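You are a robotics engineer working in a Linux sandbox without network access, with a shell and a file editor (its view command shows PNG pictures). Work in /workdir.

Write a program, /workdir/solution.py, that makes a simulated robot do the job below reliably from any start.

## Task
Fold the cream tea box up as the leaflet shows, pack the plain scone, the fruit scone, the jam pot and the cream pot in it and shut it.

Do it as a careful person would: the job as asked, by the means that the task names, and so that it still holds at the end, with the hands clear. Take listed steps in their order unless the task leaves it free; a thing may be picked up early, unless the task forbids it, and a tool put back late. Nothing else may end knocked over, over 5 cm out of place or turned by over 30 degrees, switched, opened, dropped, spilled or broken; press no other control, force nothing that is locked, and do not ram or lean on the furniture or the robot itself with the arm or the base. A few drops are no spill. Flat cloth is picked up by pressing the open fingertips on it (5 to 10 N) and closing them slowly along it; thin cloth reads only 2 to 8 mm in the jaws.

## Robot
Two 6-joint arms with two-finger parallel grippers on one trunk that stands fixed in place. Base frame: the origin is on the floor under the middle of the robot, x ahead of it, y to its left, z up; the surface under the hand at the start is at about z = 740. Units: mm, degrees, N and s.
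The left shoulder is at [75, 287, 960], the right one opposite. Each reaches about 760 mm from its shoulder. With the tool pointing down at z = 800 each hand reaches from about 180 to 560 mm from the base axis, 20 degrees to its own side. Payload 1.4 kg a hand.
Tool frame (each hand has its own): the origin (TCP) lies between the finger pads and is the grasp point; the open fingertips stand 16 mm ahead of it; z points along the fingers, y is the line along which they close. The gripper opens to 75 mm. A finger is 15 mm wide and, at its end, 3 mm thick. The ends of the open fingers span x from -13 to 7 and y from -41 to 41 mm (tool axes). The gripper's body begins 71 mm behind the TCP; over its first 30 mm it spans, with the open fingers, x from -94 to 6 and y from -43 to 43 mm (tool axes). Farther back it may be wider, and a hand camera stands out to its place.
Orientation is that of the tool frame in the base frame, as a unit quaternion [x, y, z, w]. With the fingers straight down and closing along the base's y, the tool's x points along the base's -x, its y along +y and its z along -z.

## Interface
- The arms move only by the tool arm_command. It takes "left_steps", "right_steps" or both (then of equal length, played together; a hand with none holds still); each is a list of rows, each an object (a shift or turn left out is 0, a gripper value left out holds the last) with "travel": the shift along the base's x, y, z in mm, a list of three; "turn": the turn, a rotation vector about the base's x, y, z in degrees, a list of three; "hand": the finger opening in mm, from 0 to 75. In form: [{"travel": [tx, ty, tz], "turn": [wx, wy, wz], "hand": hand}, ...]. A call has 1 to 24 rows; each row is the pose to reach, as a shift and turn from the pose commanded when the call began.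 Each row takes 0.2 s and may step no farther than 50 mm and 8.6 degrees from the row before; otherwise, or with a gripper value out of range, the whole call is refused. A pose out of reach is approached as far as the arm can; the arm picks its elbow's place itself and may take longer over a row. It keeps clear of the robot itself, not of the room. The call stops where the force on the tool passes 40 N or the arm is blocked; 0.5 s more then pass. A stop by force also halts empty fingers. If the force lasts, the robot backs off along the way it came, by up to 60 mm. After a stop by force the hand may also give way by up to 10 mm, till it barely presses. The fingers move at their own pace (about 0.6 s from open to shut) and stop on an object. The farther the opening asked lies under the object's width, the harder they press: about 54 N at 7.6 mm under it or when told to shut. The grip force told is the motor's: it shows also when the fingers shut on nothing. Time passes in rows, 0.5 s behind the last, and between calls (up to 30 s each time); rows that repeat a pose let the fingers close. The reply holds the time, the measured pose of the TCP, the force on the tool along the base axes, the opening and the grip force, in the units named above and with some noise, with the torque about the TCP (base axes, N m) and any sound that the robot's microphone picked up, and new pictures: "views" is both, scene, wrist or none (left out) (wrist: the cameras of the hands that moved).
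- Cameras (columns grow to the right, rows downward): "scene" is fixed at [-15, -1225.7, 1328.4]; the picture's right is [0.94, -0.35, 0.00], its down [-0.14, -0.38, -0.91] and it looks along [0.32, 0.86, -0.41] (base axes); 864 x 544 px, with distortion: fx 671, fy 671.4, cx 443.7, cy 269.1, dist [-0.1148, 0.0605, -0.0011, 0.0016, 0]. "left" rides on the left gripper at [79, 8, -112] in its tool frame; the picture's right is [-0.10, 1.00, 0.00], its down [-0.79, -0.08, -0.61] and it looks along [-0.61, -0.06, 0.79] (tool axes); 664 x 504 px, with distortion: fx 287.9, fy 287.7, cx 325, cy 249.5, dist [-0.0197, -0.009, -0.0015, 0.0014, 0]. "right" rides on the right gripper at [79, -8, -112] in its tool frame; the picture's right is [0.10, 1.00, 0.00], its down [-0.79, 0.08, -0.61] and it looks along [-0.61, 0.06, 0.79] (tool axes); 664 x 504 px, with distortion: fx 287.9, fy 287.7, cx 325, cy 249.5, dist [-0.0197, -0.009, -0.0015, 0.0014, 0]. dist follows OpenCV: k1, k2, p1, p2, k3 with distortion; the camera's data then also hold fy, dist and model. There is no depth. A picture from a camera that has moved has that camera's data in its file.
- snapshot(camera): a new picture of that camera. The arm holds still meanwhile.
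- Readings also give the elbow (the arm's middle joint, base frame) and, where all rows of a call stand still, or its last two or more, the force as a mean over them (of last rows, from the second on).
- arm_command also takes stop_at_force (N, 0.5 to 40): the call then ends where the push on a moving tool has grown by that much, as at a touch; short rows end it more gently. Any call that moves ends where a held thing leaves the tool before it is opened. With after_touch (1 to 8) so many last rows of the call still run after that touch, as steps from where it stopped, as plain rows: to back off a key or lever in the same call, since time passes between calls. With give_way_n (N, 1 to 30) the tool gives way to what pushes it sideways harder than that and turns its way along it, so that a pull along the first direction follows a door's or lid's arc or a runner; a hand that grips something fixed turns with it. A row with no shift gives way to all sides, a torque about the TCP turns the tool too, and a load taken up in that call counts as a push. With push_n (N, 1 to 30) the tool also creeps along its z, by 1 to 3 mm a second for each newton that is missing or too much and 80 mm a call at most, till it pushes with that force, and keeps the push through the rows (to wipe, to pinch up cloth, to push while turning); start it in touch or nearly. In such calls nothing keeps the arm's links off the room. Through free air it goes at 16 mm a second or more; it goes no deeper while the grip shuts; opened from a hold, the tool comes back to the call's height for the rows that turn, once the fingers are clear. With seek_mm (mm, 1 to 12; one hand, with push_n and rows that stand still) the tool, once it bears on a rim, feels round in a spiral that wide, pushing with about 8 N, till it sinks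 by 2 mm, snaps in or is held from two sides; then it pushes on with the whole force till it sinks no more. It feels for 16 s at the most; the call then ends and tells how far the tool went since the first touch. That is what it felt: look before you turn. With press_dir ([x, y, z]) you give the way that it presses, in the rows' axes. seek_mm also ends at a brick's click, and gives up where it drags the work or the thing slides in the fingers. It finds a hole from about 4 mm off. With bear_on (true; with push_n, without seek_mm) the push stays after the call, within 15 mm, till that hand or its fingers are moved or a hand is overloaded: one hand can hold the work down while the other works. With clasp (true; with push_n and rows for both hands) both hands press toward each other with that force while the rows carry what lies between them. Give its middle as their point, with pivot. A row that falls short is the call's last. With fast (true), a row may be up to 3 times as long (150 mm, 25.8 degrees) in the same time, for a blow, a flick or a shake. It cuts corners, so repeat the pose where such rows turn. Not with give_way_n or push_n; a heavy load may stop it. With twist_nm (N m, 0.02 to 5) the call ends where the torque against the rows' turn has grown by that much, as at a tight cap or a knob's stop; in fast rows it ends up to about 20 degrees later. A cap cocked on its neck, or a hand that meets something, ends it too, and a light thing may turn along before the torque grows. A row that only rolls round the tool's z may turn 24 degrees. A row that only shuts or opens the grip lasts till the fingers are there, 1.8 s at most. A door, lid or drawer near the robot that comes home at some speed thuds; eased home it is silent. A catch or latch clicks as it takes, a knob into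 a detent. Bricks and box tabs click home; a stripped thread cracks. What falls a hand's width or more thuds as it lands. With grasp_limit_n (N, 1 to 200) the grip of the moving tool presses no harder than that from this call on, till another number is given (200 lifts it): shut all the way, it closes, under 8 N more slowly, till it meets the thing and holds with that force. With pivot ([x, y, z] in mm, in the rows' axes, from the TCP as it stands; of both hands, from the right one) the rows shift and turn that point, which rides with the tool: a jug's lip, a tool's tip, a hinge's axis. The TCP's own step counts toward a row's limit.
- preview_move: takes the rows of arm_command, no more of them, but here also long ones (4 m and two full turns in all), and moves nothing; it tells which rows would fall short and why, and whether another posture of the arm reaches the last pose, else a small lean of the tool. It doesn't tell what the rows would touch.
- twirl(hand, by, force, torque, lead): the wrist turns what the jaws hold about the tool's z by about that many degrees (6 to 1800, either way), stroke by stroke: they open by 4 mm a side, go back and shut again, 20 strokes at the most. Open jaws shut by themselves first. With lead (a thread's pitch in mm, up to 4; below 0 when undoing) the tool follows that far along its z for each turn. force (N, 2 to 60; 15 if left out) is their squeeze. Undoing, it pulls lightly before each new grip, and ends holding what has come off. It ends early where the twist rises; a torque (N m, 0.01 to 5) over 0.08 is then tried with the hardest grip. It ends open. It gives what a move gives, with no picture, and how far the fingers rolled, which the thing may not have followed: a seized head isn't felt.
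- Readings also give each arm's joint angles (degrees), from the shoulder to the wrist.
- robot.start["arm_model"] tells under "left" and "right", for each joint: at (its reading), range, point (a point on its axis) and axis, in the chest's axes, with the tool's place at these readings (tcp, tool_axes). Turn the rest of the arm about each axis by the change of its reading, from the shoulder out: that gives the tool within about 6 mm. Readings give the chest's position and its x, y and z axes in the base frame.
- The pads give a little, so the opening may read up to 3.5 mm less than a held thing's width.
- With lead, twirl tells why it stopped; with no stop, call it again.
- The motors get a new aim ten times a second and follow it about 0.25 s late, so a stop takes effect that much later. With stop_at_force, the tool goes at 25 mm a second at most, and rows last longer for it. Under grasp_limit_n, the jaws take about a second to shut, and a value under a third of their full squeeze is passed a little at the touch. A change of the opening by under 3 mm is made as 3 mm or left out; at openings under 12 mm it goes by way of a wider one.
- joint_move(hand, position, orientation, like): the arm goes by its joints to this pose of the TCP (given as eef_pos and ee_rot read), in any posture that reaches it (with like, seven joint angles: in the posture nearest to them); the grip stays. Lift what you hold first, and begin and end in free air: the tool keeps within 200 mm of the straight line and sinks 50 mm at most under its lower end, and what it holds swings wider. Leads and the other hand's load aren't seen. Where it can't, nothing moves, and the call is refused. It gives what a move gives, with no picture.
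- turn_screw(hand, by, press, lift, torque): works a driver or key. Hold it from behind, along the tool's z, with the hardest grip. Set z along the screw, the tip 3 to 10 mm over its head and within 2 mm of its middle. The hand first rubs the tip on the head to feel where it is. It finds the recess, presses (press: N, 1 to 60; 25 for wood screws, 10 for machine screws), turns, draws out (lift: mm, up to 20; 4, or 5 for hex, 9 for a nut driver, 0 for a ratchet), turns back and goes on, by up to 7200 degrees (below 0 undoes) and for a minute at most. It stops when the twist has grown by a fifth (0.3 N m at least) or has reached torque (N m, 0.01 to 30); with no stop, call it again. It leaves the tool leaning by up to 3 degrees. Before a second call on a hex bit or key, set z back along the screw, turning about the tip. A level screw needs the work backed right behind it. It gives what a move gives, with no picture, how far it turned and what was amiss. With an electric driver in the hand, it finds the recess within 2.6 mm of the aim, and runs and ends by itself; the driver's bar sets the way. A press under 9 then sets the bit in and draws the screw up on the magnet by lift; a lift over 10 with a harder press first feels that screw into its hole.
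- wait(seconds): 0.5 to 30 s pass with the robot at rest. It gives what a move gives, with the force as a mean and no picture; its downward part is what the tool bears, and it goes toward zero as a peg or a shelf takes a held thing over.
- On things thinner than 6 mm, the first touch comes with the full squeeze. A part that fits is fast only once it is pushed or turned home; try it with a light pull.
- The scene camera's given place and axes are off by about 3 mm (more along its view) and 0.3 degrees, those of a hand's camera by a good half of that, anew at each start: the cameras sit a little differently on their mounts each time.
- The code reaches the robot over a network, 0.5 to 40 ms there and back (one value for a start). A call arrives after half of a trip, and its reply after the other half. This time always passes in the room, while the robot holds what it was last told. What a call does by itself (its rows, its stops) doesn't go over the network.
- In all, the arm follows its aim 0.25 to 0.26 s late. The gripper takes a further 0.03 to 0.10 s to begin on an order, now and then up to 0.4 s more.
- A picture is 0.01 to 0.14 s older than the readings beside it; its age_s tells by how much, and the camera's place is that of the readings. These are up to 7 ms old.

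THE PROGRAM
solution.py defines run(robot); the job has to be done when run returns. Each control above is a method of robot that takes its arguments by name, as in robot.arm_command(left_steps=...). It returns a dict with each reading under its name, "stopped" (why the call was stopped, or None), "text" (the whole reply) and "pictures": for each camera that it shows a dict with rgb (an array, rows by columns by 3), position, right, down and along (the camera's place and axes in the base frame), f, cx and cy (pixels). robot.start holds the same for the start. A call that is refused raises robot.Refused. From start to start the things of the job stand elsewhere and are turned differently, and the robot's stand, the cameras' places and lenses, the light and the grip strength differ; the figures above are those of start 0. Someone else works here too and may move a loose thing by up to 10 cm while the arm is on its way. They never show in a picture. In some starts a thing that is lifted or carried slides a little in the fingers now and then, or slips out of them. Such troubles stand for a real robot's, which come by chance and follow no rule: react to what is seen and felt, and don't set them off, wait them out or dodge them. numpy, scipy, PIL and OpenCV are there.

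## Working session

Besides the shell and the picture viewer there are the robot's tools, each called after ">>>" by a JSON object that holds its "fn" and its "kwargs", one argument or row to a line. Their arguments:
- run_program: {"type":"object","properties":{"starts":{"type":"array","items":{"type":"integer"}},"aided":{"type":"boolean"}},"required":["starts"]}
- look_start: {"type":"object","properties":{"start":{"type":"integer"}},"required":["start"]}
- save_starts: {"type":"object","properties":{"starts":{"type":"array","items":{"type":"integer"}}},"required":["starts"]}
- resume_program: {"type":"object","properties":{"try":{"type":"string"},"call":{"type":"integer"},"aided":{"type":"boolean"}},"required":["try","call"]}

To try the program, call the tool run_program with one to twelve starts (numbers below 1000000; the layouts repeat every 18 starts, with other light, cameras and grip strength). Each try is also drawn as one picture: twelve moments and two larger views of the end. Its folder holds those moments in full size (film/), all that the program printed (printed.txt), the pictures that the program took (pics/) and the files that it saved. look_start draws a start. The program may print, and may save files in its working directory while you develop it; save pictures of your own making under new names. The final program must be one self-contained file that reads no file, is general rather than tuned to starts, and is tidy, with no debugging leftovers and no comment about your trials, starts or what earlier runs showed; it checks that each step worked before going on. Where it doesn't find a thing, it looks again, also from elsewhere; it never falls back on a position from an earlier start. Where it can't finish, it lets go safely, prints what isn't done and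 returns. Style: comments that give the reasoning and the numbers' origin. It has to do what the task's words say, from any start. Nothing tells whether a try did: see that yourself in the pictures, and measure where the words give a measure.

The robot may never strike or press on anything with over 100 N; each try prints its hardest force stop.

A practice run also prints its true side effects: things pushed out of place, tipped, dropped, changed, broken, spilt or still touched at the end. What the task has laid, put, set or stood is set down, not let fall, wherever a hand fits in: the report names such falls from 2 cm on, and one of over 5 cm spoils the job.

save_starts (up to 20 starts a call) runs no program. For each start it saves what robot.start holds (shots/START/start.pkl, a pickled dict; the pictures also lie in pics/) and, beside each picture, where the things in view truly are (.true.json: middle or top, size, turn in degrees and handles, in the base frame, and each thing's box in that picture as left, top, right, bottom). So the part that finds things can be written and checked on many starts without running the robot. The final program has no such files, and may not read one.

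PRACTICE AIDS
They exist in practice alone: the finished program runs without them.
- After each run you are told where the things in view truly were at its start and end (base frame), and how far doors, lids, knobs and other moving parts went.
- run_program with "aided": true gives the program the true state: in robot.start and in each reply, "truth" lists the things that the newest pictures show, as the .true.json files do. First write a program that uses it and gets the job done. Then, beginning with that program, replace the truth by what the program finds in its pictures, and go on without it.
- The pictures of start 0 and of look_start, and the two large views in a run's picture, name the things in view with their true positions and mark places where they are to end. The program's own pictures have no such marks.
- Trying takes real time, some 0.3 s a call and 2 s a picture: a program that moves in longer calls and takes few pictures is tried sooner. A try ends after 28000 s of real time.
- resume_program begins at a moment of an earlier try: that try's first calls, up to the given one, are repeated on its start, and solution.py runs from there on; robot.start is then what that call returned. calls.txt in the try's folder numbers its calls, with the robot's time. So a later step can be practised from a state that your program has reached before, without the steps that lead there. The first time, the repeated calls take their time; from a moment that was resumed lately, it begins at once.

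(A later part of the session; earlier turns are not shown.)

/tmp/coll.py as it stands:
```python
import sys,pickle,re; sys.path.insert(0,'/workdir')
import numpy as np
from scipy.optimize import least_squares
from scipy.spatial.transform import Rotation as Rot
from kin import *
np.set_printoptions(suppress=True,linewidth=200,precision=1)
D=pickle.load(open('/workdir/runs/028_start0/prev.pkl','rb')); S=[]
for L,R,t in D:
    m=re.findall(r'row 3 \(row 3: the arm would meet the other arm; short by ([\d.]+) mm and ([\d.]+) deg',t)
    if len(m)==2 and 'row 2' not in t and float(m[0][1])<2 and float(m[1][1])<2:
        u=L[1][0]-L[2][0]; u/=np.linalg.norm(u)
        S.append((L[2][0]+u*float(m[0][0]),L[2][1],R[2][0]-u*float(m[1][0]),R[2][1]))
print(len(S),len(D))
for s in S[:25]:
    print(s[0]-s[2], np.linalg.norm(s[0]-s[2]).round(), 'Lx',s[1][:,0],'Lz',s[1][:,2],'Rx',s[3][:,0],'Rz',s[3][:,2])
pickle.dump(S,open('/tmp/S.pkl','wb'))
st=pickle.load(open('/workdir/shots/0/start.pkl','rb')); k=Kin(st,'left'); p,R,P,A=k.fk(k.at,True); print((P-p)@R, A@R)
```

```bash
cd /workdir; cat src/d_job.py; cat dv.py; cat mock.py; cat solution.py
```

```text
# ---------------------------------------------------------------- the job

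class Job(Folder):
    """The leaflet's steps. Each is checked by sight or by sound, and repeated until it holds."""

    def work(self, what, done, act, *creases, tries=4):
        """Repeat act(attempt) until done(). The act gives the angles it should leave, as a start for the look."""
        for attempt in range(tries):
            if done():
                return
            try:
                self.angles.update(act(attempt) or {})
            except (Trouble, self.robot.Refused) as trouble:
                print(f'{what}: {trouble}')
                self.retreat()
            self.inspect(*creases)
        if not done():
            raise Trouble(f'could not {what}')

    def fold_sides(self):
        for s, hand in ((1, 'left'), (-1, 'right')):
            name = SIDES[s] + ' side'

            def act(attempt):
                start = self.angles[name]
                if start > 7:
                    # Past 136 degrees the ears meet the card and bend back, which takes 4.5 N more.
                    self.sweep(hand, (0, -55 * s), (84 * s, 60 * s), s * X, 43, start, 146 + 3 * (start > 70), 4.5)
                    return {name: 86}
                if s > 0:
                    self.peel()
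                else:
                    self.tip('left', 1, 45, (-104, -50), (-84, 0), -X, 46)
                return {name: 15}

            self.work(f'raise the {name}', lambda: self.angles[name] > 82, act,
                      name, SIDES[s] + ' front ear', SIDES[s] + ' back ear', tries=7)

    def fold_ears(self, hand, end, order, angle):
        names = {s: f'{SIDES[s]} {end} ear' for s in order}

        def out():
            return [s for s in order if self.angles[names[s]] < 76]

        def act(attempt):
            sides = out()
            self.ears(hand, sides, angle + 4 * attempt)
            return {names[s]: 92 for s in sides}

        self.work(f'turn the {end} ears in', lambda: not out(), act, *names.values(), tries=3)

    def fold_front(self):
        if self.clicks >= 2:
            return
        self.fold_ears('left', 'front', (-1, 1), 142)

        def start(attempt):
            self.tip('right', -1, -62, (5, 112), (0, 89), Y, 33 + 4 * attempt, lean=34)
            return {'front wall': 13}

        def roll(attempt):
            self.roll(self.angles['front wall'])
            return {'front wall': 89, 'wall top': 80, 'inner wall': 95}

        self.work('start the front wall', lambda: self.angles['front wall'] > 8, start, 'front wall')
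        # A side that leans out lifts the tip of its ear into the way of the inner wall.
        for s, side in SIDES.items():
            with contextlib.suppress(Trouble):
                self.work(f'set the {side} side upright', lambda: self.angles[side + ' side'] > 85.5 or self.angles['front wall'] > 75,
                          lambda attempt: self.nudge(s, 3 * attempt), side + ' side', tries=2)
        self.work('roll the front wall', lambda: self.angles['front wall'] > 75, roll, 'front wall', tries=2)
        self.work('latch the front wall', lambda: self.clicks >= 2,
                  lambda attempt: self.latch((0, 40, -40)[attempt], 24 + 2 * attempt), tries=3)
        self.angles.update({'wall top': 88, 'inner wall': 91})

    def fold_back_ears(self):
        self.fold_ears('right', 'back', (1, -1), 146)

    def fold_wings(self):
        for s in (-1, 1):
            name = SIDES[s] + ' wing'

            def act(attempt):
                start = self.angles[name]
                if start > 7:
                    self.sweep('right', (-30 * s, -178), (79.5 * s, -268), s * X, 33.5, start, 144 + 3 * (start > 70),
                               width=34, away=42, inset=8)
                    return {name: 87}
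                self.tip('left', -s, 15, (98 * s, -230), (84 * s, 0), s * X, 43, follow=0.85 if s > 0 else 1)
                return {name: 15}

            self.work(f'fold the {name}', lambda: self.angles[name] > 84, act, name, tries=6)

    def fold_flap(self):
        def act(attempt):
            start = self.angles['flap']
            if start > 7:
                self.sweep('right', (0, -175), (0, -300.2), -Y, 34, start, 94 + 8 * (start > 35),
                           lean=5, width=34, away=42, inset=8)
                return {'flap': 58}
            self.tip('left', -1, -30, (0, -318), (0, -300.2), -Y, 38, follow=0.3)
            return {'flap': 13}

        self.work('fold the flap', lambda: self.angles['flap'] > 48, act, 'flap', tries=6)
# development wrapper: logging, comparison with the truth, checkpoints for resume
import sys,pickle,glob,os,copy,time,traceback
for _f in sorted(glob.glob('/workdir/src/*.py')): exec(compile(open(_f).read().replace('\ndef run(','\ndef real_run('),_f,'exec'))
np.set_printoptions(suppress=True,linewidth=200,precision=1)
SHORT={'right side':'RS','left side':'LS','right front ear':'RFE','left front ear':'LFE','right back ear':'RBE','left back ear':'LBE','front wall':'FW','wall top':'WT','inner wall':'IW','back wall':'BW','lid':'LID','lid flap':'FL','right lid wing':'RW','left lid wing':'LW'}
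MINE={v:k.replace('right','near').replace('left','far').replace('lid ','') for k,v in SHORT.items()}
class Spy:
    "wraps the robot, keeps the truth"
    def __init__(s,robot):
        s.r=robot; s.start=dict(robot.start); s.Refused=robot.Refused; s.T={}; s.n=0; s.fresh=set(); s.see(s.start); s.last=s.start
        if 'arm_model' not in s.start: s.start['arm_model']=pickle.load(open('/workdir/shots/0/start.pkl','rb'))['arm_model']
    def see(s,r):
        if r.get('truth') is not None and 'clock' in r:
            s.fresh={t['name'] for t in r['truth']}; s.T.update({t['name']:t for t in r['truth']}); s.derive()
        s.clock=r.get('clock',getattr(s,'clock',0))
    def derive(s):
        N='cream tea box '; s.extra=set()
        if N[:-1] not in s.fresh: return
        loc=lambda n,k:s.pose().local(s.T[N+n][k])[1:]-(0,1.3)
        put=lambda n,a:(s.T.setdefault(N+n,{'axis':[-1,0,0]}).update(now=a),s.extra.add(N+n))
        hinge=None
        if N+'lid' in s.fresh: hinge=loc('lid','pivot')
        elif N+'lid flap' in s.fresh:
            v=loc('lid flap','pivot')-(-89,0); L=np.linalg.norm(v)
            lid=np.degrees(np.arccos(np.clip((L*L-43.2**2-168**2)/2/43.2/168,-1,1)))
            if N+'back wall' not in s.fresh: put('back wall',np.degrees(np.arctan2(v[1],-v[0])-np.arcsin(168*np.sin(np.radians(lid))/L))%360)
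            put('lid',lid)
        if hinge is not None and N+'back wall' not in s.fresh: put('back wall',np.degrees(np.arctan2(hinge[1],-89-hinge[0])))
    extra=()
    def __getattr__(s,k):
        def f(**kw):
            r=getattr(s.r,k)(**kw); s.n+=1; s.see(r)
            if 'left_eef_pos' in r: s.last=r
            ex=[l for l in r['text'].split('\n') if l and not l.startswith(('left_','right_','chest','clock','every row','left joints','right joints','pic'))]
            if ex and k!='snapshot': print('   !',s.n,k,str(ex)[:200])
            return r
        return f
    def pose(s):
        b=s.T['cream tea box']; c=b['centre']; yaw=b['yaw']%360-180
        for n,sg in (('cream tea box back wall',-1),('cream tea box front wall',1)):
            if n in s.fresh:
                a=s.T[n]['axis']; yaw=np.clip(np.degrees(np.arctan2(sg*a[1],sg*a[0])),yaw-.5,yaw+.5)
        return Pose((c[0],c[1],740),turn(Z,yaw))
    def angles(s):
        out={}
        for k,v in SHORT.items():
            k='cream tea box '+k
            if k in s.T: out[v]=(s.T[k]['now'],'' if k in s.fresh else '~' if k in s.extra else '?')
        return out
class Dev(Job):
    SAVE=('sight','room','clicks','gauge','notes')
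    def __init__(s,robot,state=None):
        Job.__init__(s,Spy(robot)); s.spy=s.robot; s.mock=type(robot).__name__=='Mock'; s.gauge=None; s.shown={}; s.notes={}; s.log=[]; s.dir=os.getcwd()
        if s.mock:
            for a in s.arms.values(): a.fault[:]=0
        if state:
            d=[pickle.load(open(f,'rb')) for f in glob.glob(f'/workdir/runs/{state}/ck_*.pkl')]; d=min(d,key=lambda d:abs(d['clock']-s.spy.clock)); print('resumed',d['tag'],d['clock'],s.spy.clock)
            g=s.sight; g.faults[:]=d['faults']; g.doubt=d['doubt']; g.levers=d['levers']; g.box=g.kept=Pose(*d['box']); s.angles.update(d['angles'])
            s.room=Room.__new__(Room); s.room.__dict__.update(d['room']); s.clicks=d['clicks']; s.gauge=d['gauge'] and Pose(*d['gauge']); s.spy.T={**d['T'],**s.spy.T}; s.spy.n=d['n']; s.notes=d['notes']
            s.__dict__.update(d.get('more',{}))
            for h,a in s.arms.items():
                new=Arm(d['start'],h); a.__dict__.update({k:v for k,v in new.__dict__.items() if k in('home','range','points','axes','tool')}); a.command=Pose(*d['cmd'][h])
            s.spy.start.update(d['start'])
    def state(s):
        g=s.sight; P=lambda p:p and (p.p,p.R)
        return dict(clock=s.spy.clock,n=s.spy.n,faults=g.faults.copy(),doubt=g.doubt.copy(),levers=g.levers,box=P(g.kept),angles=dict(s.angles),room=s.room and s.room.__dict__,clicks=s.clicks,gauge=P(s.gauge),T=copy.deepcopy(s.spy.T),notes=s.notes,
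                    cmd={h:P(a.command) for h,a in s.arms.items()},start={k:v for k,v in s.spy.start.items() if k not in('pictures','truth')},more={k:getattr(s,k) for k in('packed','seen') if hasattr(s,k)})
    def checkpoint(s,tag):
        if not s.mock: pickle.dump(dict(s.state(),tag=tag),open(f'ck_{s.spy.n:04d}.pkl','wb'))
    def true_box(s):
        t=s.spy.pose(); return Pose(s.gauge.at(t.p),s.gauge.R@t.R)
    def report(s,full=False):
        out=f'box{s.box.p[:2]} {s.box.yaw:.1f}'; T=s.spy.angles()
        if 'cream tea box' in s.spy.T and not s.mock:
            if s.gauge is None: t=s.spy.pose(); R=s.box.R@t.R.T; s.gauge=Pose(s.box.p-R@t.p,R)
            t=s.true_box(); out+=f' err{t.local(s.box.p)[:2]} {s.box.yaw-t.yaw:.1f}'
        for k,n in MINE.items():
            a=s.angles[n]; t,q=T.get(k,(a,'?')); old=s.shown.get(k,(0,0))
            if abs(a-old[0])>2.5 or abs(t-old[1])>2.5 or (abs(a-t)>4 and q!='?') or (full and abs(a)>2): out+=f' {k}={a:.0f}/{t:.0f}{q}'; s.shown[k]=(a,t)
        return out
    def say(s,tag,*hands,point=TIP):
        print(s.spy.n,f'{s.spy.clock:.0f}s',tag,*[f"{h[0].upper()}{s.box.local(s.arms[h].pose.at(point))} F{s.arms[h].force@s.box.R} w{s.arms[h].width}" for h in hands],
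              ' '.join(f'{k}={t:.0f}{q}' for k,(t,q) in s.spy.angles().items() if k in s.watch),('tb'+str(s.box.local(s.true_box().p)[:2])) if s.gauge else '')
    watch=()
    def shot(s,*cams):
        for c in cams: s.robot.snapshot(camera=c)
    def views(s,cameras=HANDS):
        pics={c:s.robot.snapshot(camera=c)['pictures'][c] for c in cameras}
        s.entry=dict(s.state(),room=None,pics={c:dict(p,rgb=cv2.imencode('.png',np.asarray(p['rgb']))[1]) for c,p in pics.items()},reply={k:v for k,v in s.spy.last.items() if k not in('pictures','truth')},truth=s.spy.angles(),creases=(),caller=sys._getframe(2).f_code.co_name)
        s.entry['n']=s.spy.n; pickle.dump(s.entry,open(f'look_{s.spy.n:04d}.pkl','wb'))
        return [s.sight.view(c,p) for c,p in pics.items()]
    def survey(s):
        if s.mock:
            s.sight.release(s.spy.pose()); s.room=Room.__new__(Room); s.room.edge=0; s.room.free=np.full((10,10),99.); return
        if s.room: return
        Job.survey(s); print(s.spy.n,'survey',s.report(),'edge',s.room.edge,*[a.fault[16:19] for a in s.arms.values()]); s.checkpoint('survey')
    def look(s,*creases,cameras=HANDS):
        if s.mock: return True
        t=time.time(); views=s.views(cameras); s.entry.update(creases=creases,caller=sys._getframe(1).f_code.co_name); pickle.dump(s.entry,open(f'look_{s.spy.n:04d}.pkl','wb'))
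        ok=s.sight.update(views,creases); sh=copy.deepcopy(s.sight).fit(copy.deepcopy(views),(2,),learn=False)
        print(s.spy.n,f'{s.spy.clock:.0f}s','  ',s.entry['caller'],'' if ok else 'FAILED',np.round(np.array(sh)*100).astype(int),s.report())
        if s.trust:
            for k,(t,q) in s.spy.angles().items():
                if q!='?' and abs(s.angles[MINE[k]]-t)>s.trust: print('   OVERRIDE',k); s.angles[MINE[k]]=t
        return ok
    trust=0
    def inspect(s,*c): Job.inspect(s,*c); s.checkpoint('inspect')
    def touch(s,*a): z=Job.touch(s,*a); print('   floor',round(z,1)); return z
    def lay(s,*a,**k):
        if not s.mock: Job.lay(s,*a,**k)
    def place(s,hand,spot,R,point=TIP,width=None,force=None):
        p=Job.place(s,hand,spot,R,point,width,force)
        if force is not None: p.nominal=(s.box.tool(spot,R,point,width),s.box.R@force)
        return p
    def move(s,goals,**kw):
        if s.mock:
            for h,g in goals.items():
                g=g[-1] if isinstance(g,list) else g; n=getattr(g,'nominal',None)
                s.spy.r.actual[h]=n and (s.arms[h].as_read(n[0]),-n[1]+3*Z)
        return Job.move(s,goals,**kw)
    def wait(s,seconds):
        Job.wait(s,seconds)
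        if seconds>=3 and not s.mock:
            T=s.spy.angles(); print('      held',*[f'{k}={t:.0f}{q}' for k,(t,q) in T.items() if abs(t-s.angles[MINE[k]])>6 and q!='?'],'F',*[a.force@s.box.R for a in s.arms.values()])
def _logged(name):
    f=getattr(Job,name)
    def g(s,*a,**k):
        print(s.spy.n,f'{s.spy.clock:.0f}s',name.upper(),*[np.round(x.p[:2]) if isinstance(x,Pose) else round(x) if isinstance(x,float) else x for x in a if not isinstance(x,(tuple,np.ndarray))])
        r=f(s,*a,**k)
        if name=='latch' and s.mock: s.clicks=2
        return r
    setattr(Dev,name,g)
for _n in ('slide','peel','sweep','tip','ears','nudge','roll','latch','lift_lid','raise_lid','shut_lid','carry'):
    if hasattr(Job,_n): _logged(_n)
# kinematics-only stand-in for the robot: python3 mock.py [x y yaw]
import sys,pickle,json,runpy,numpy as np
sys.path.insert(0,'/workdir')
from scipy.spatial.transform import Rotation as Rot
import coll
from kin import J
class Refused(Exception): pass
class Mock:
    Refused=Refused
    def __init__(s,box,start=0):
        s.start=pickle.load(open(f'/workdir/shots/{start}/start.pkl','rb')); s.t=0; s.box=box; s.actual={}
        s.P={h:(np.array(s.start[h+'_eef_pos']),Rot.from_quat(s.start[h+'_ee_rot']).as_matrix()) for h in coll.K}; s.w={h:75 for h in coll.K}; s.start['truth']=s.truth(); s.worst=[99,99,99]
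    def truth(s): return [dict(name='cream tea box',centre=[s.box[0],s.box[1],741],yaw=s.box[2]+180,tilt=0)]
    def play(s,kw,real):
        H=[h for h in s.P if h+'_steps' in kw]; n=len(kw[H[0]+'_steps']); assert 1<=n<=24 and all(len(kw[h+'_steps'])==n for h in H)
        last=dict(s.P); worst=[99,99,99]; bad=''
        for i in range(n):
            g=dict(last)
            for h in H:
                r=kw[h+'_steps'][i]; g[h]=(s.P[h][0]+r.get('travel',0),Rot.from_rotvec(r.get('turn',[0,0,0]),degrees=True).as_matrix()@s.P[h][1])
                if real and 'hand' in r: s.w[h]=r['hand']; assert 0<=r['hand']<=75
                coll.W[h]=r.get('hand',s.w[h] if i==0 else coll.W[h])
            rv={h:Rot.from_matrix(g[h][1]@last[h][1].T).as_rotvec() for h in g}
            d=max(np.linalg.norm(g[h][0]-last[h][0]) for h in g); a=np.degrees(max(np.linalg.norm(v) for v in rv.values()))
            if real and (d>50 or a>8.6): raise Refused('step')
            m=int(max(d/25,a/12))+1
            for j in range(1,m+1):
                p={h:(last[h][0]+(g[h][0]-last[h][0])*j/m,Rot.from_rotvec(rv[h]*j/m).as_matrix()@last[h][1]) for h in g}
                v=[coll.apart(p['left'],p['right']),min(coll.trunk(h,*p[h]) for h in H)+5,min(coll.margin(h,*p[h]) for h in H)]
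                worst=np.minimum(worst,v)
                if not bad and min(v)<0: bad=f"row {i+1} apart/trunk/margin {np.round(v)} at "+' '.join(f'{h}{p[h][0].round()}' for h in p)
            last=g
        if real: s.P=last; s.t+=n*.2+.5; s.worst=np.minimum(s.worst,worst)
        return bad
    def reply(s,text=''):
        r=dict(stopped=None,text=text,clock=s.t,truth=s.truth(),pictures={})
        for h,(p,R) in s.P.items():
            F=[0,0,max(0,(740-(p+16*R[:,2])[2])*1.6)]
            if s.actual.get(h): a,F=s.actual[h]; p,R=a.p,a.R
            q=np.zeros(7); q[J]=coll.K[h].ik(p,R)[0]
            r.update({h+'_eef_pos':p,h+'_ee_rot':Rot.from_matrix(R).as_quat(),h+'_joint angles':q,h+'_width':s.w[h],h+'_torque':[0,0,0],h+'_contact_force':F,h+'_grip_force':0})
        return r
    def arm_command(s,**kw): b=s.play(kw,True); return s.reply(b and 'MOCK '+b)
    def preview_move(s,**kw): b=s.play(kw,False); return dict(text=b and 'would fall short '+b,stopped=None)
    def wait(s,seconds): s.t+=seconds; return s.reply()
    def snapshot(s,camera): return s.reply()
if __name__=='__main__':
    m=Mock([float(x) for x in sys.argv[1:4]] or (443,8,-3.4)); runpy.run_path('solution.py')['run'](m); print('worst',np.round(m.worst),'time',m.t)
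def run(robot):
    exec(open('/workdir/dv.py').read(),globals())
    d=Dev(robot); d.trust=8
    try:
        d.survey()
        if d.mock: d.slide(Pose((397,26,740),np.eye(3))) if os.environ.get('SLIDE') else None
        if not os.environ.get('SLIDE'): d.fold_sides(); d.fold_front(); d.fold_back_ears(); d.fold_wings(); d.fold_flap()
    except Exception: traceback.print_exc(file=sys.stdout)
```

>>> {"fn": "run_program", "kwargs": {
  "starts": [0,13,4],
  "aided": true
}}

```text
start 0: the program ran to its end; ended at 434 s after 255 calls; force stops 0; side effects: none; picture: runs/072_start0/film.png
truly, at the start (base frame, mm): cream tea box middle [443.0, 8.0, 741.0], turned 176.0 degrees; plain scone middle [447.0, 347.0, 760.0], turned 157.0 degrees; cream tea box inside top [442.0, 6.0, 743.0], turned 176.0 degrees; fruit scone middle [530.0, 312.0, 760.0], turned -163.0 degrees; jam pot middle [465.0, -460.0, 760.0], turned 110.0 degrees; cream pot middle [380.0, -490.0, 759.0], turned 110.0 degrees; cream tea box right back ear middle [330.0, -95.0, 741.0], turned to 0.0 degrees (shut 90.0, open 0.0); cream tea box right lid wing middle [333.0, -205.0, 741.0], turned to 0.0 degrees (shut 90.0, open 0.0); cream tea box right front ear middle [344.0, 127.0, 741.0], turned to -0.0 degrees (shut 90.0, open 0.0); cream tea box right side middle [337.0, 15.0, 741.0], turned to 0.0 degrees (shut 90.0, open 0.0); cream tea box lid middle [429.0, -208.0, 741.0], turned to 0.0 degrees (shut 90.0, open 0.0); cream tea box back wall middle [436.0, -103.0, 741.0], turned to -0.0 degrees (shut 90.0, open 0.0); cream tea box front wall middle [450.0, 118.0, 741.0], turned to -0.0 degrees (shut 90.0, open 0.0); cream tea box wall top middle [451.0, 143.0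, 741.0], turned to 0.0 degrees (shut 90.0, open 0.0); cream tea box lid flap middle [423.0, -309.0, 741.0], turned to 0.0 degrees (shut 90.0, open 0.0); cream tea box inner wall middle [453.0, 168.0, 741.0], turned to 0.0 degrees (shut 90.0, open 0.0)
truly, at the end (base frame, mm): cream tea box middle [400.0, 33.0, 742.0], turned -177.0 degrees; plain scone middle [447.0, 347.0, 760.0], turned 157.0 degrees; cream tea box inside top [400.0, 31.0, 743.0], turned -177.0 degrees; fruit scone middle [530.0, 312.0, 760.0], turned -163.0 degrees; jam pot middle [465.0, -460.0, 760.0], turned 110.0 degrees; cream pot middle [380.0, -490.0, 759.0], turned 110.0 degrees; cream tea box wall top middle [396.0, 119.0, 786.0], turned to 70.6 degrees (shut 90.0, open 0.0); cream tea box right front ear middle [338.0, 116.0, 764.0], turned to 89.5 degrees (shut 90.0, open 0.0); cream tea box inner wall middle [396.0, 115.0, 766.0], turned to 106.2 degrees (shut 90.0, open 0.0); cream tea box front wall middle [395.0, 122.0, 763.0], turned to 89.5 degrees (shut 90.0, open 0.0); cream tea box right back ear middle [318.0, -81.0, 763.0], turned to -7.4 degrees (shut 90.0, open 0.0); cream tea box right side middle [316.0, 29.0, 763.0], turned to 88.1 degrees (shut 90.0, open 0.0); cream tea box lid middle [411.0, -183.0, 741.0], turned to 0.1 degrees (shut 90.0, open 0.0); cream tea box right lid wing middle [316.0, -191.0, 742.0], turned to 1.3 degrees (shut 90.0, open 0.0); cream tea box back wall middle [406.0, -78.0, 742.0], turned to -0.1 degrees (shut 90.0, open 0.0); cream tea box left side middle [485.0, 37.0, 763.0], turned to 88.1 degrees (shut 90.0, open 0.0)
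truly, parts that move: cream tea box right back ear turns from 90 (shut) to 0 (open) degrees: 0 at the start, -19.9 to 1.7 on the way, -7.4 at the end; cream tea box right lid wing turns from 90 (shut) to 0 (open) degrees: 0 at the start, 0 to 3.9 on the way, 1.3 at the end; cream tea box right front ear turns from 90 (shut) to 0 (open) degrees: -0 at the start, -20 to 140.8 on the way, 89.5 at the end; cream tea box right side turns from 90 (shut) to 0 (open) degrees: 0 at the start, -0.1 to 143.1 on the way, 88.1 at the end; cream tea box lid turns from 90 (shut) to 0 (open) degrees: 0 at the start, -0.2 to 0.1 on the way, 0.1 at the end; cream tea box back wall turns from 90 (shut) to 0 (open) degrees: -0 at the start, -1.6 to 14.6 on the way, -0.1 at the end; cream tea box front wall turns from 90 (shut) to 0 (open) degrees: -0 at the start, -0.1 to 90.1 on the way, 89.5 at the end; cream tea box wall top turns from 90 (shut) to 0 (open) degrees: 0 at the start, 0 to 97.7 on the way, 70.6 at the end
ld RS=143 RFE=-20 RBE=-20 F [ 0.5  0.9 24.4] [-5.3 -0.4  9.7]
139 250s    inspect  [81 83] box[400.8  22.7] 2.4 err[-0.1 -4. ] -0.2 RS=85/85 RFE=-8/-7 RBE=-6/-7
139 250s EARS left [-1, 1] 142
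143 255s    approach  [63 85] box[400.3  22.8] 2.5 err[-0.6 -3.9] -0.1 LFE=-15/-12?
      held RFE=141 F [ 0.5  1.5 -0.6] [ 1.4 -0.1 26.3]
      held RFE=83 LFE=149 F [-1.7  1.   1.3] [-0.5 -1.1 25.6]
159 302s    inspect  [91 80] box[399.9  22.3] 2.5 err[-1.  -4.4] -0.1 LS=83/82? RFE=84/83 LFE=89/88 FL=3/0?
159 302s TIP right -1 -62 33
163 306s    approach  [78 83] box[400.   22.8] 2.5 err[-0.9 -3.9] -0.1 RFE=87/83
      held FW=33 F [-0.3  0.  26.8] [-1.  -1.3 -2.2]
178 333s    inspect  [82 82] box[399.5  24.3] 2.3 err[-0.4 -4.4] 0.3 RFE=84/83 FW=12/12 FL=6/0?
178 333s NUDGE 1 0
182 337s    approach  [61 73] box[400.5  24.7] 2.3 err[ 0.6 -4. ] 0.3 FL=3/0?
192 351s    inspect  [79 79] box[399.6  23.9] 2.3 err[-0.3 -4.9] 0.2 LS=88/87?
192 351s ROLL 12
196 355s    approach  [80 72] box[400.1  23.7] 2.1 err[ 0.2 -5. ] 0.1
216 390s    inspect  [85 82] box[400.3  24.1] 2.2 err[ 0.4 -4.6] 0.2 RS=88/88 RFE=85/90 FW=90/90 WT=82/70 IW=96/108
   OVERRIDE WT
   OVERRIDE IW
216 390s LATCH 0 24
220 394s    approach  [88 75] box[400.1  24.2] 2.1 err[ 0.2 -4.5] 0.1 RFE=85/90 WT=71/70 IW=109/108 LW=6/1?
229 405s    inspect  [80 85] box[399.7  24.4] 2.2 err[-0.1 -4.3] 0.1 RFE=85/90
229 405s LATCH 40 26
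233 409s    approach  [88 85] box[399.9  24.7] 2.1 err[-0.  -4.1] 0.1 RFE=85/90
242 419s    inspect  [81 84] box[400.   24.8] 2.2 err[ 0.1 -4. ] 0.2 RFE=85/90
242 419s LATCH -40 28
246 424s    approach  [85 87] box[399.7  24.7] 2.2 err[-0.1 -4.1] 0.2 RFE=85/90
255 434s    inspect  [82 85] box[399.8  24.8] 2.2 err[-0.1 -3.9] 0.2 RFE=85/90
Traceback (most recent call last):
  File "solution.py", line 7, in run
    if not os.environ.get('SLIDE'): d.fold_sides(); d.fold_front(); d.fold_back_ears(); d.fold_wings(); d.fold_flap()
                                                    ~~~~~~~~~~~~^^
  File "/workdir/src/d_job.py", line 74, in fold_front
    self.work('latch the front wall', lambda: self.clicks >= 2,
    ~~~~~~~~~^^^^^^^^^^^^^^^^^^^^^^^^^^^^^^^^^^^^^^^^^^^^^^^^^^
  File "/workdir/src/d_job.py", line 20, in work
    raise Trouble(f'could not {what}')
<run_path>.Trouble: could not latch the front wall

start 13: the program ran to its end; ended at 426 s after 250 calls; force stops 0; side effects: none; picture: runs/072_start13/film.png
truly, at the start (base frame, mm): cream tea box middle [374.0, 17.0, 741.0], turned 174.0 degrees; plain scone middle [545.0, 281.0, 760.0], turned -9.0 degrees; cream tea box inside top [374.0, 15.0, 743.0], turned 174.0 degrees; fruit scone middle [456.0, 295.0, 760.0], turned 31.0 degrees; jam pot middle [455.0, -515.0, 760.0], turned 11.0 degrees; cream pot middle [438.0, -426.0, 759.0], turned 11.0 degrees; cream tea box right lid wing middle [254.0, -190.0, 741.0], turned to 0.0 degrees (shut 90.0, open 0.0); cream tea box lid middle [350.0, -198.0, 741.0], turned to 0.0 degrees (shut 90.0, open 0.0); cream tea box right back ear middle [257.0, -81.0, 741.0], turned to 0.0 degrees (shut 90.0, open 0.0); cream tea box back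 wall middle [362.0, -93.0, 741.0], turned to -0.0 degrees (shut 90.0, open 0.0); cream tea box lid flap middle [339.0, -298.0, 741.0], turned to 0.0 degrees (shut 90.0, open 0.0); cream tea box left lid wing middle [445.0, -211.0, 741.0], turned to 0.0 degrees (shut 90.0, open 0.0); cream tea box left back ear middle [467.0, -104.0, 741.0], turned to 0.0 degrees (shut 90.0, open 0.0); cream tea box right side middle [269.0, 29.0, 741.0], turned to 0.0 degrees (shut 90.0, open 0.0); cream tea box left side middle [479.0, 6.0, 741.0], turned to 0.0 degrees (shut 90.0, open 0.0); scone tray middle [501.0, 288.0, 745.0], turned 81.0 degrees
truly, at the end (base frame, mm): cream tea box middle [394.0, 25.0, 741.0], turned -176.0 degrees; plain scone middle [545.0, 281.0, 760.0], turned -9.0 degrees; cream tea box inside top [394.0, 24.0, 743.0], turned -176.0 degrees; fruit scone middle [456.0, 295.0, 760.0], turned 31.0 degrees; jam pot middle [455.0, -515.0, 760.0], turned 11.0 degrees; cream pot middle [438.0, -426.0, 759.0], turned 11.0 degrees; cream tea box wall top middle [385.0, 153.0, 761.0], turned to 80.7 degrees (shut 90.0, open 0.0); cream tea box right front ear middle [326.0, 106.0, 768.0], turned to 90.6 degrees (shut 90.0, open 0.0); cream tea box right back ear middle [309.0, -90.0, 762.0], turned to -7.9 degrees (shut 90.0, open 0.0); cream tea box inner wall middle [387.0, 133.0, 756.0], turned to 98.6 degrees (shut 90.0, open 0.0); cream tea box front wall middle [387.0, 134.0, 750.0], turned to 21.8 degrees (shut 90.0, open 0.0); cream tea box back wall middle [401.0, -85.0, 742.0], turned to 0.8 degrees (shut 90.0, open 0.0); cream tea box left front ear middle [450.0, 114.0, 768.0], turned to 91.6 degrees (shut 90.0, open 0.0); cream tea box right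 side middle [305.0, 19.0, 763.0], turned to 77.3 degrees (shut 90.0, open 0.0); cream tea box lid middle [408.0, -190.0, 742.0], turned to -1.0 degrees (shut 90.0, open 0.0); cream tea box right lid wing middle [313.0, -200.0, 742.0], turned to 1.3 degrees (shut 90.0, open 0.0)
truly, parts that move: cream tea box right lid wing turns from 90 (shut) to 0 (open) degrees: 0 at the start, 0 to 4.1 on the way, 1.3 at the end; cream tea box lid turns from 90 (shut) to 0 (open) degrees: 0 at the start, -1 to 0 on the way, -1 at the end; cream tea box right back ear turns from 90 (shut) to 0 (open) degrees: 0 at the start, -20.6 to 2.2 on the way, -7.9 at the end; cream tea box back wall turns from 90 (shut) to 0 (open) degrees: -0 at the start, -0.1 to 15.3 on the way, 0.8 at the end; cream tea box lid flap turns from 90 (shut) to 0 (open) degrees: 0 at the start, 0 to 0.3 on the way, 0.3 at the end; cream tea box left lid wing turns from 90 (shut) to 0 (open) degrees: 0 at the start, 0 to 1.3 on the way, 1.3 at the end; cream tea box left back ear turns from 90 (shut) to 0 (open) degrees: 0 at the start, -30.1 to 0.2 on the way, -13.7 at the end; cream tea box right side turns from 90 (shut) to 0 (open) degrees: 0 at the start, -0.1 to 143.3 on the way, 77.3 at the end
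ox[399.5  25.3] 3.0 err[ 0.8 -2.4] -0.3
      held RS=46 BW=15 F [ 2.5  0.8 -3.3] [-0.2 -1.3 25. ]
133 223s    inspect  [91 85] box[399.1  23.1] 3.1 err[ 0.3 -3.5] -0.2 RS=20/18?
133 223s SWEEP right 43 20 146 4
137 228s    approach  [89 83] box[399.4  23. ] 3.0 err[ 0.6 -3.6] -0.2 RS=16/18
      held RS=143 RFE=-21 RBE=-21 F [ 1.3 -0.5 27.4] [-5.5 -0.4  9.4]
149 259s    inspect  [92 80] box[400.9  23.4] 3.5 err[ 1.1 -3.3] -0.4 RS=85/85 RFE=-9/-8 RBE=-0/-8
149 259s EARS left [-1, 1] 142
153 264s    approach  [54 62] box[400.4  23.7] 3.7 err[ 0.6 -3. ] -0.2 RBE=-0/-8
      held RFE=144 RBE=-8 F [1.8 0.7 0.1] [ 0.3 -1.8 24.3]
      held RFE=85 LFE=146 RBE=-8 F [-1.9  1.3  0.6] [ 0.  -1.1 23.4]
169 310s    inspect  [87 75] box[400.5  22.3] 3.5 err[ 0.6 -4.3] -0.3 RS=83/82 LS=84/82? RFE=87/85 LFE=88/86 RBE=-1/-8 FL=3/0?
169 310s TIP right -1 -62 33
173 315s    approach  [82 64] box[400.2  23. ] 3.4 err[ 0.4 -3.6] -0.5 RBE=-1/-8 LW=6/1?
      held RBE=-8 FW=33 F [ 0.   0.3 25.7] [-0.1 -2.8  0.7]
188 341s    inspect  [88 79] box[398.7  24.4] 3.6 err[ 0.9 -3.3] -0.2 RS=86/85 RBE=-1/-8 FW=12/12 FL=5/0?
188 341s NUDGE 1 0
192 346s    approach FAILED [37  6] box[398.7  24.4] 3.6 err[ 0.9 -3.3] -0.2 RBE=-1/-8
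202 359s    inspect  [87 77] box[398.9  24. ] 3.6 err[ 1.1 -3.6] -0.3 LS=89/88? RBE=-1/-8
202 359s ROLL 11
206 363s    approach  [81 59] box[399.4  23.9] 3.4 err[ 1.6 -3.8] -0.4 RBE=-2/-8 FL=2/0?
226 393s    inspect  [65 69] box[398.9  20.6] 3.6 err[ 1.  -4.1] -0.2 RBE=-3/-8 FW=52/51 WT=73/53 IW=95/61
   OVERRIDE WT
   OVERRIDE IW
226 393s ROLL 52
230 397s    approach  [83 74] box[398.9  21.3] 3.6 err[ 1.1 -3.4] -0.2 RFE=89/85 RBE=-9/-8 WT=57/53 IW=64/61
250 426s    inspect  [90 85] box[398.1  22.5] 3.8 err[ 0.3 -3.2] -0.6 RS=78/77 LS=79/78? RFE=91/91 LFE=92/92 RBE=1/-8 FW=22/22 WT=83/81 IW=96/99
   OVERRIDE RBE
Traceback (most recent call last):
  File "solution.py", line 7, in run
    if not os.environ.get('SLIDE'): d.fold_sides(); d.fold_front(); d.fold_back_ears(); d.fold_wings(); d.fold_flap()
                                                    ~~~~~~~~~~~~^^
  File "/workdir/src/d_job.py", line 73, in fold_front
    self.work('roll the front wall', lambda: self.angles['front wall'] > 75, roll, 'front wall', tries=2)
    ~~~~~~~~~^^^^^^^^^^^^^^^^^^^^^^^^^^^^^^^^^^^^^^^^^^^^^^^^^^^^^^^^^^^^^^^^^^^^^^^^^^^^^^^^^^^^^^^^^^^^
  File "/workdir/src/d_job.py", line 20, in work
    raise Trouble(f'could not {what}')
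<run_path>.Trouble: could not roll the front wall

start 4: the program ran to its end; ended at 526 s after 317 calls; force stops 0; side effects: none; picture: runs/072_start4/film.png
truly, at the start (base frame, mm): cream tea box middle [501.0, -10.0, 741.0], turned 169.0 degrees; plain scone middle [432.0, 343.0, 760.0], turned 156.0 degrees; cream tea box inside top [501.0, -12.0, 743.0], turned 169.0 degrees; fruit scone middle [514.0, 307.0, 760.0], turned -164.0 degrees; jam pot middle [502.0, -493.0, 760.0], turned -45.0 degrees; cream pot middle [565.0, -429.0, 759.0], turned -45.0 degrees; cream tea box right lid wing middle [366.0, -208.0, 741.0], turned to 0.0 degrees (shut 90.0, open 0.0); cream tea box right back ear middle [377.0, -99.0, 741.0], turned to 0.0 degrees (shut 90.0, open 0.0); cream tea box lid middle [461.0, -223.0, 741.0], turned to 0.0 degrees (shut 90.0, open 0.0); cream tea box back wall middle [481.0, -119.0, 741.0], turned to -0.0 degrees (shut 90.0, open 0.0); cream tea box lid flap middle [442.0, -322.0, 741.0], turned to 0.0 degrees (shut 90.0, open 0.0); cream tea box right side middle [398.0, 9.0, 741.0], turned to 0.0 degrees (shut 90.0, open 0.0); cream tea box left lid wing middle [555.0, -244.0, 741.0], turned to 0.0 degrees (shut 90.0, open 0.0); cream tea box left back ear middle [584.0, -138.0, 741.0], turned to 0.0 degrees (shut 90.0, open 0.0); cream tea box right front ear middle [419.0, 120.0, 741.0], turned to -0.0 degrees (shut 90.0, open 0.0); cream tea box left side middle [605.0, -30.0, 741.0], turned to 0.0 degrees (shut 90.0, open 0.0)
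truly, at the end (base frame, mm): cream tea box middle [392.0, 26.0, 742.0], turned -179.0 degrees; plain scone middle [432.0, 343.0, 760.0], turned 156.0 degrees; cream tea box inside top [392.0, 24.0, 743.0], turned -179.0 degrees; fruit scone middle [514.0, 307.0, 760.0], turned -164.0 degrees; jam pot middle [502.0, -493.0, 760.0], turned -45.0 degrees; cream pot middle [565.0, -429.0, 759.0], turned -45.0 degrees; cream tea box right front ear middle [325.0, 110.0, 770.0], turned to 90.6 degrees (shut 90.0, open 0.0); cream tea box wall top middle [389.0, 154.0, 761.0], turned to 80.9 degrees (shut 90.0, open 0.0); cream tea box right back ear middle [303.0, -86.0, 762.0], turned to -0.6 degrees (shut 90.0, open 0.0); cream tea box inner wall middle [390.0, 133.0, 757.0], turned to 95.7 degrees (shut 90.0, open 0.0); cream tea box front wall middle [390.0, 135.0, 749.0], turned to 21.5 degrees (shut 90.0, open 0.0); cream tea box back wall middle [394.0, -85.0, 742.0], turned to -0.0 degrees (shut 90.0, open 0.0); cream tea box left front ear middle [451.0, 110.0, 768.0], turned to 94.3 degrees (shut 90.0, open 0.0); cream tea box right side middle [301.0, 24.0, 762.0], turned to 72.1 degrees (shut 90.0, open 0.0); cream tea box lid middle [395.0, -191.0, 741.0], turned to 0.0 degrees (shut 90.0, open 0.0); cream tea box left back ear middle [488.0, -82.0, 761.0], turned to -16.5 degrees (shut 90.0, open 0.0)
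truly, parts that move: cream tea box right lid wing turns from 90 (shut) to 0 (open) degrees: 0 at the start, 0 to 2.6 on the way, 1.2 at the end; cream tea box right back ear turns from 90 (shut) to 0 (open) degrees: 0 at the start, -14.1 to 3.5 on the way, -0.6 at the end; cream tea box lid turns from 90 (shut) to 0 (open) degrees: 0 at the start, -0.2 to 0.2 on the way, 0 at the end; cream tea box back wall turns from 90 (shut) to 0 (open) degrees: -0 at the start, -1.7 to 12.1 on the way, -0 at the end; cream tea box lid flap turns from 90 (shut) to 0 (open) degrees: 0 at the start, 0 to 0.3 on the way, 0.3 at the end; cream tea box right side turns from 90 (shut) to 0 (open) degrees: 0 at the start, -1.3 to 141.1 on the way, 72.1 at the end; cream tea box left lid wing turns from 90 (shut) to 0 (open) degrees: 0 at the start, 0 to 1.4 on the way, 1.3 at the end; cream tea box left back ear turns from 90 (shut) to 0 (open) degrees: 0 at the start, -36.1 to 0.3 on the way, -16.5 at the end
0.0 RS=15/17
      held RS=141 RFE=-14 RBE=-14 F [ 0.6  0.7 26.1] [-5.1 -0.9  8. ]
185 316s    inspect  [83 83] box[403.   25.2] 1.2 err[ 0.9 -0.6] 0.1 RS=84/84
185 316s EARS left [-1, 1] 142
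189 321s    approach  [71 70] box[402.7  24.7] 1.2 err[ 0.6 -1. ] 0.1
      held RFE=140 F [ 0.2 -1.   0. ] [-0.5 -1.6 25.9]
      held LS=83 RFE=83 LFE=149 F [-1.1  1.2  0.3] [-0.8 -1.9 25.8]
205 368s    inspect  [92 84] box[402.7  23.8] 1.1 err[ 0.6 -2. ] -0.0 LS=84/82? RFE=84/83 LFE=89/88 FL=3/0?
205 368s TIP right -1 -62 33
209 372s    approach  [83 78] box[402.6  24.2] 1.0 err[ 0.4 -1.6] -0.1
      held FW=33 F [-0.1  0.7 23.4] [-1.  -3.2  2.1]
224 399s    inspect  [92 74] box[401.8  26.7] 1.2 err[ 0.7 -1. ] 0.1 FW=11/12
224 399s NUDGE 1 0
228 403s    approach  [54 66] box[401.7  27.4] 1.1 err[ 0.6 -0.4] 0.0
238 417s    inspect  [89 76] box[401.5  26.6] 1.2 err[ 0.4 -1.2] 0.1 LS=89/88?
238 417s NUDGE -1 0
242 421s    approach  [79 61] box[400.8  26.1] 1.3 err[-0.3 -1.6] 0.2
252 434s    inspect  [89 83] box[401.5  27.3] 1.2 err[ 0.4 -0.4] 0.1
252 434s NUDGE -1 3
256 439s    approach  [82 63] box[401.   26.9] 1.3 err[-0.1 -0.8] 0.2
266 453s    inspect  [82 82] box[401.7  27.7] 1.3 err[ 0.6 -1. ] 0.2 FL=6/0?
266 453s ROLL 11
270 457s    approach  [82 65] box[402.   26.7] 1.1 err[ 0.9 -2. ] -0.0 FL=2/0?
   ! 277 arm_command ['stopped in row 7 (left hand): the held thing left the tool; the commanded pose is now the measured one']
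293 492s    inspect  [62 71] box[400.4  23.4] 1.4 err[-0.7 -1.3] -0.3 FW=52/52 WT=72/54 IW=95/61
   OVERRIDE WT
   OVERRIDE IW
293 492s ROLL 52
297 496s    approach  [87 66] box[400.6  23. ] 1.3 err[-0.6 -1.7] -0.4 RFE=87/83 FW=47/52 WT=58/54 IW=64/61 LW=6/1?
317 526s    inspect  [86 86] box[400.3  26.5] 1.5 err[-0.8 -2.2] -0.2 RS=73/72 LS=80/80? RFE=90/91 LFE=94/94 FW=22/22 WT=82/81 IW=94/96
Traceback (most recent call last):
  File "solution.py", line 7, in run
    if not os.environ.get('SLIDE'): d.fold_sides(); d.fold_front(); d.fold_back_ears(); d.fold_wings(); d.fold_flap()
                                                    ~~~~~~~~~~~~^^
  File "/workdir/src/d_job.py", line 73, in fold_front
    self.work('roll the front wall', lambda: self.angles['front wall'] > 75, roll, 'front wall', tries=2)
    ~~~~~~~~~^^^^^^^^^^^^^^^^^^^^^^^^^^^^^^^^^^^^^^^^^^^^^^^^^^^^^^^^^^^^^^^^^^^^^^^^^^^^^^^^^^^^^^^^^^^^
  File "/workdir/src/d_job.py", line 20, in work
    raise Trouble(f'could not {what}')
<run_path>.Trouble: could not roll the front wall
```

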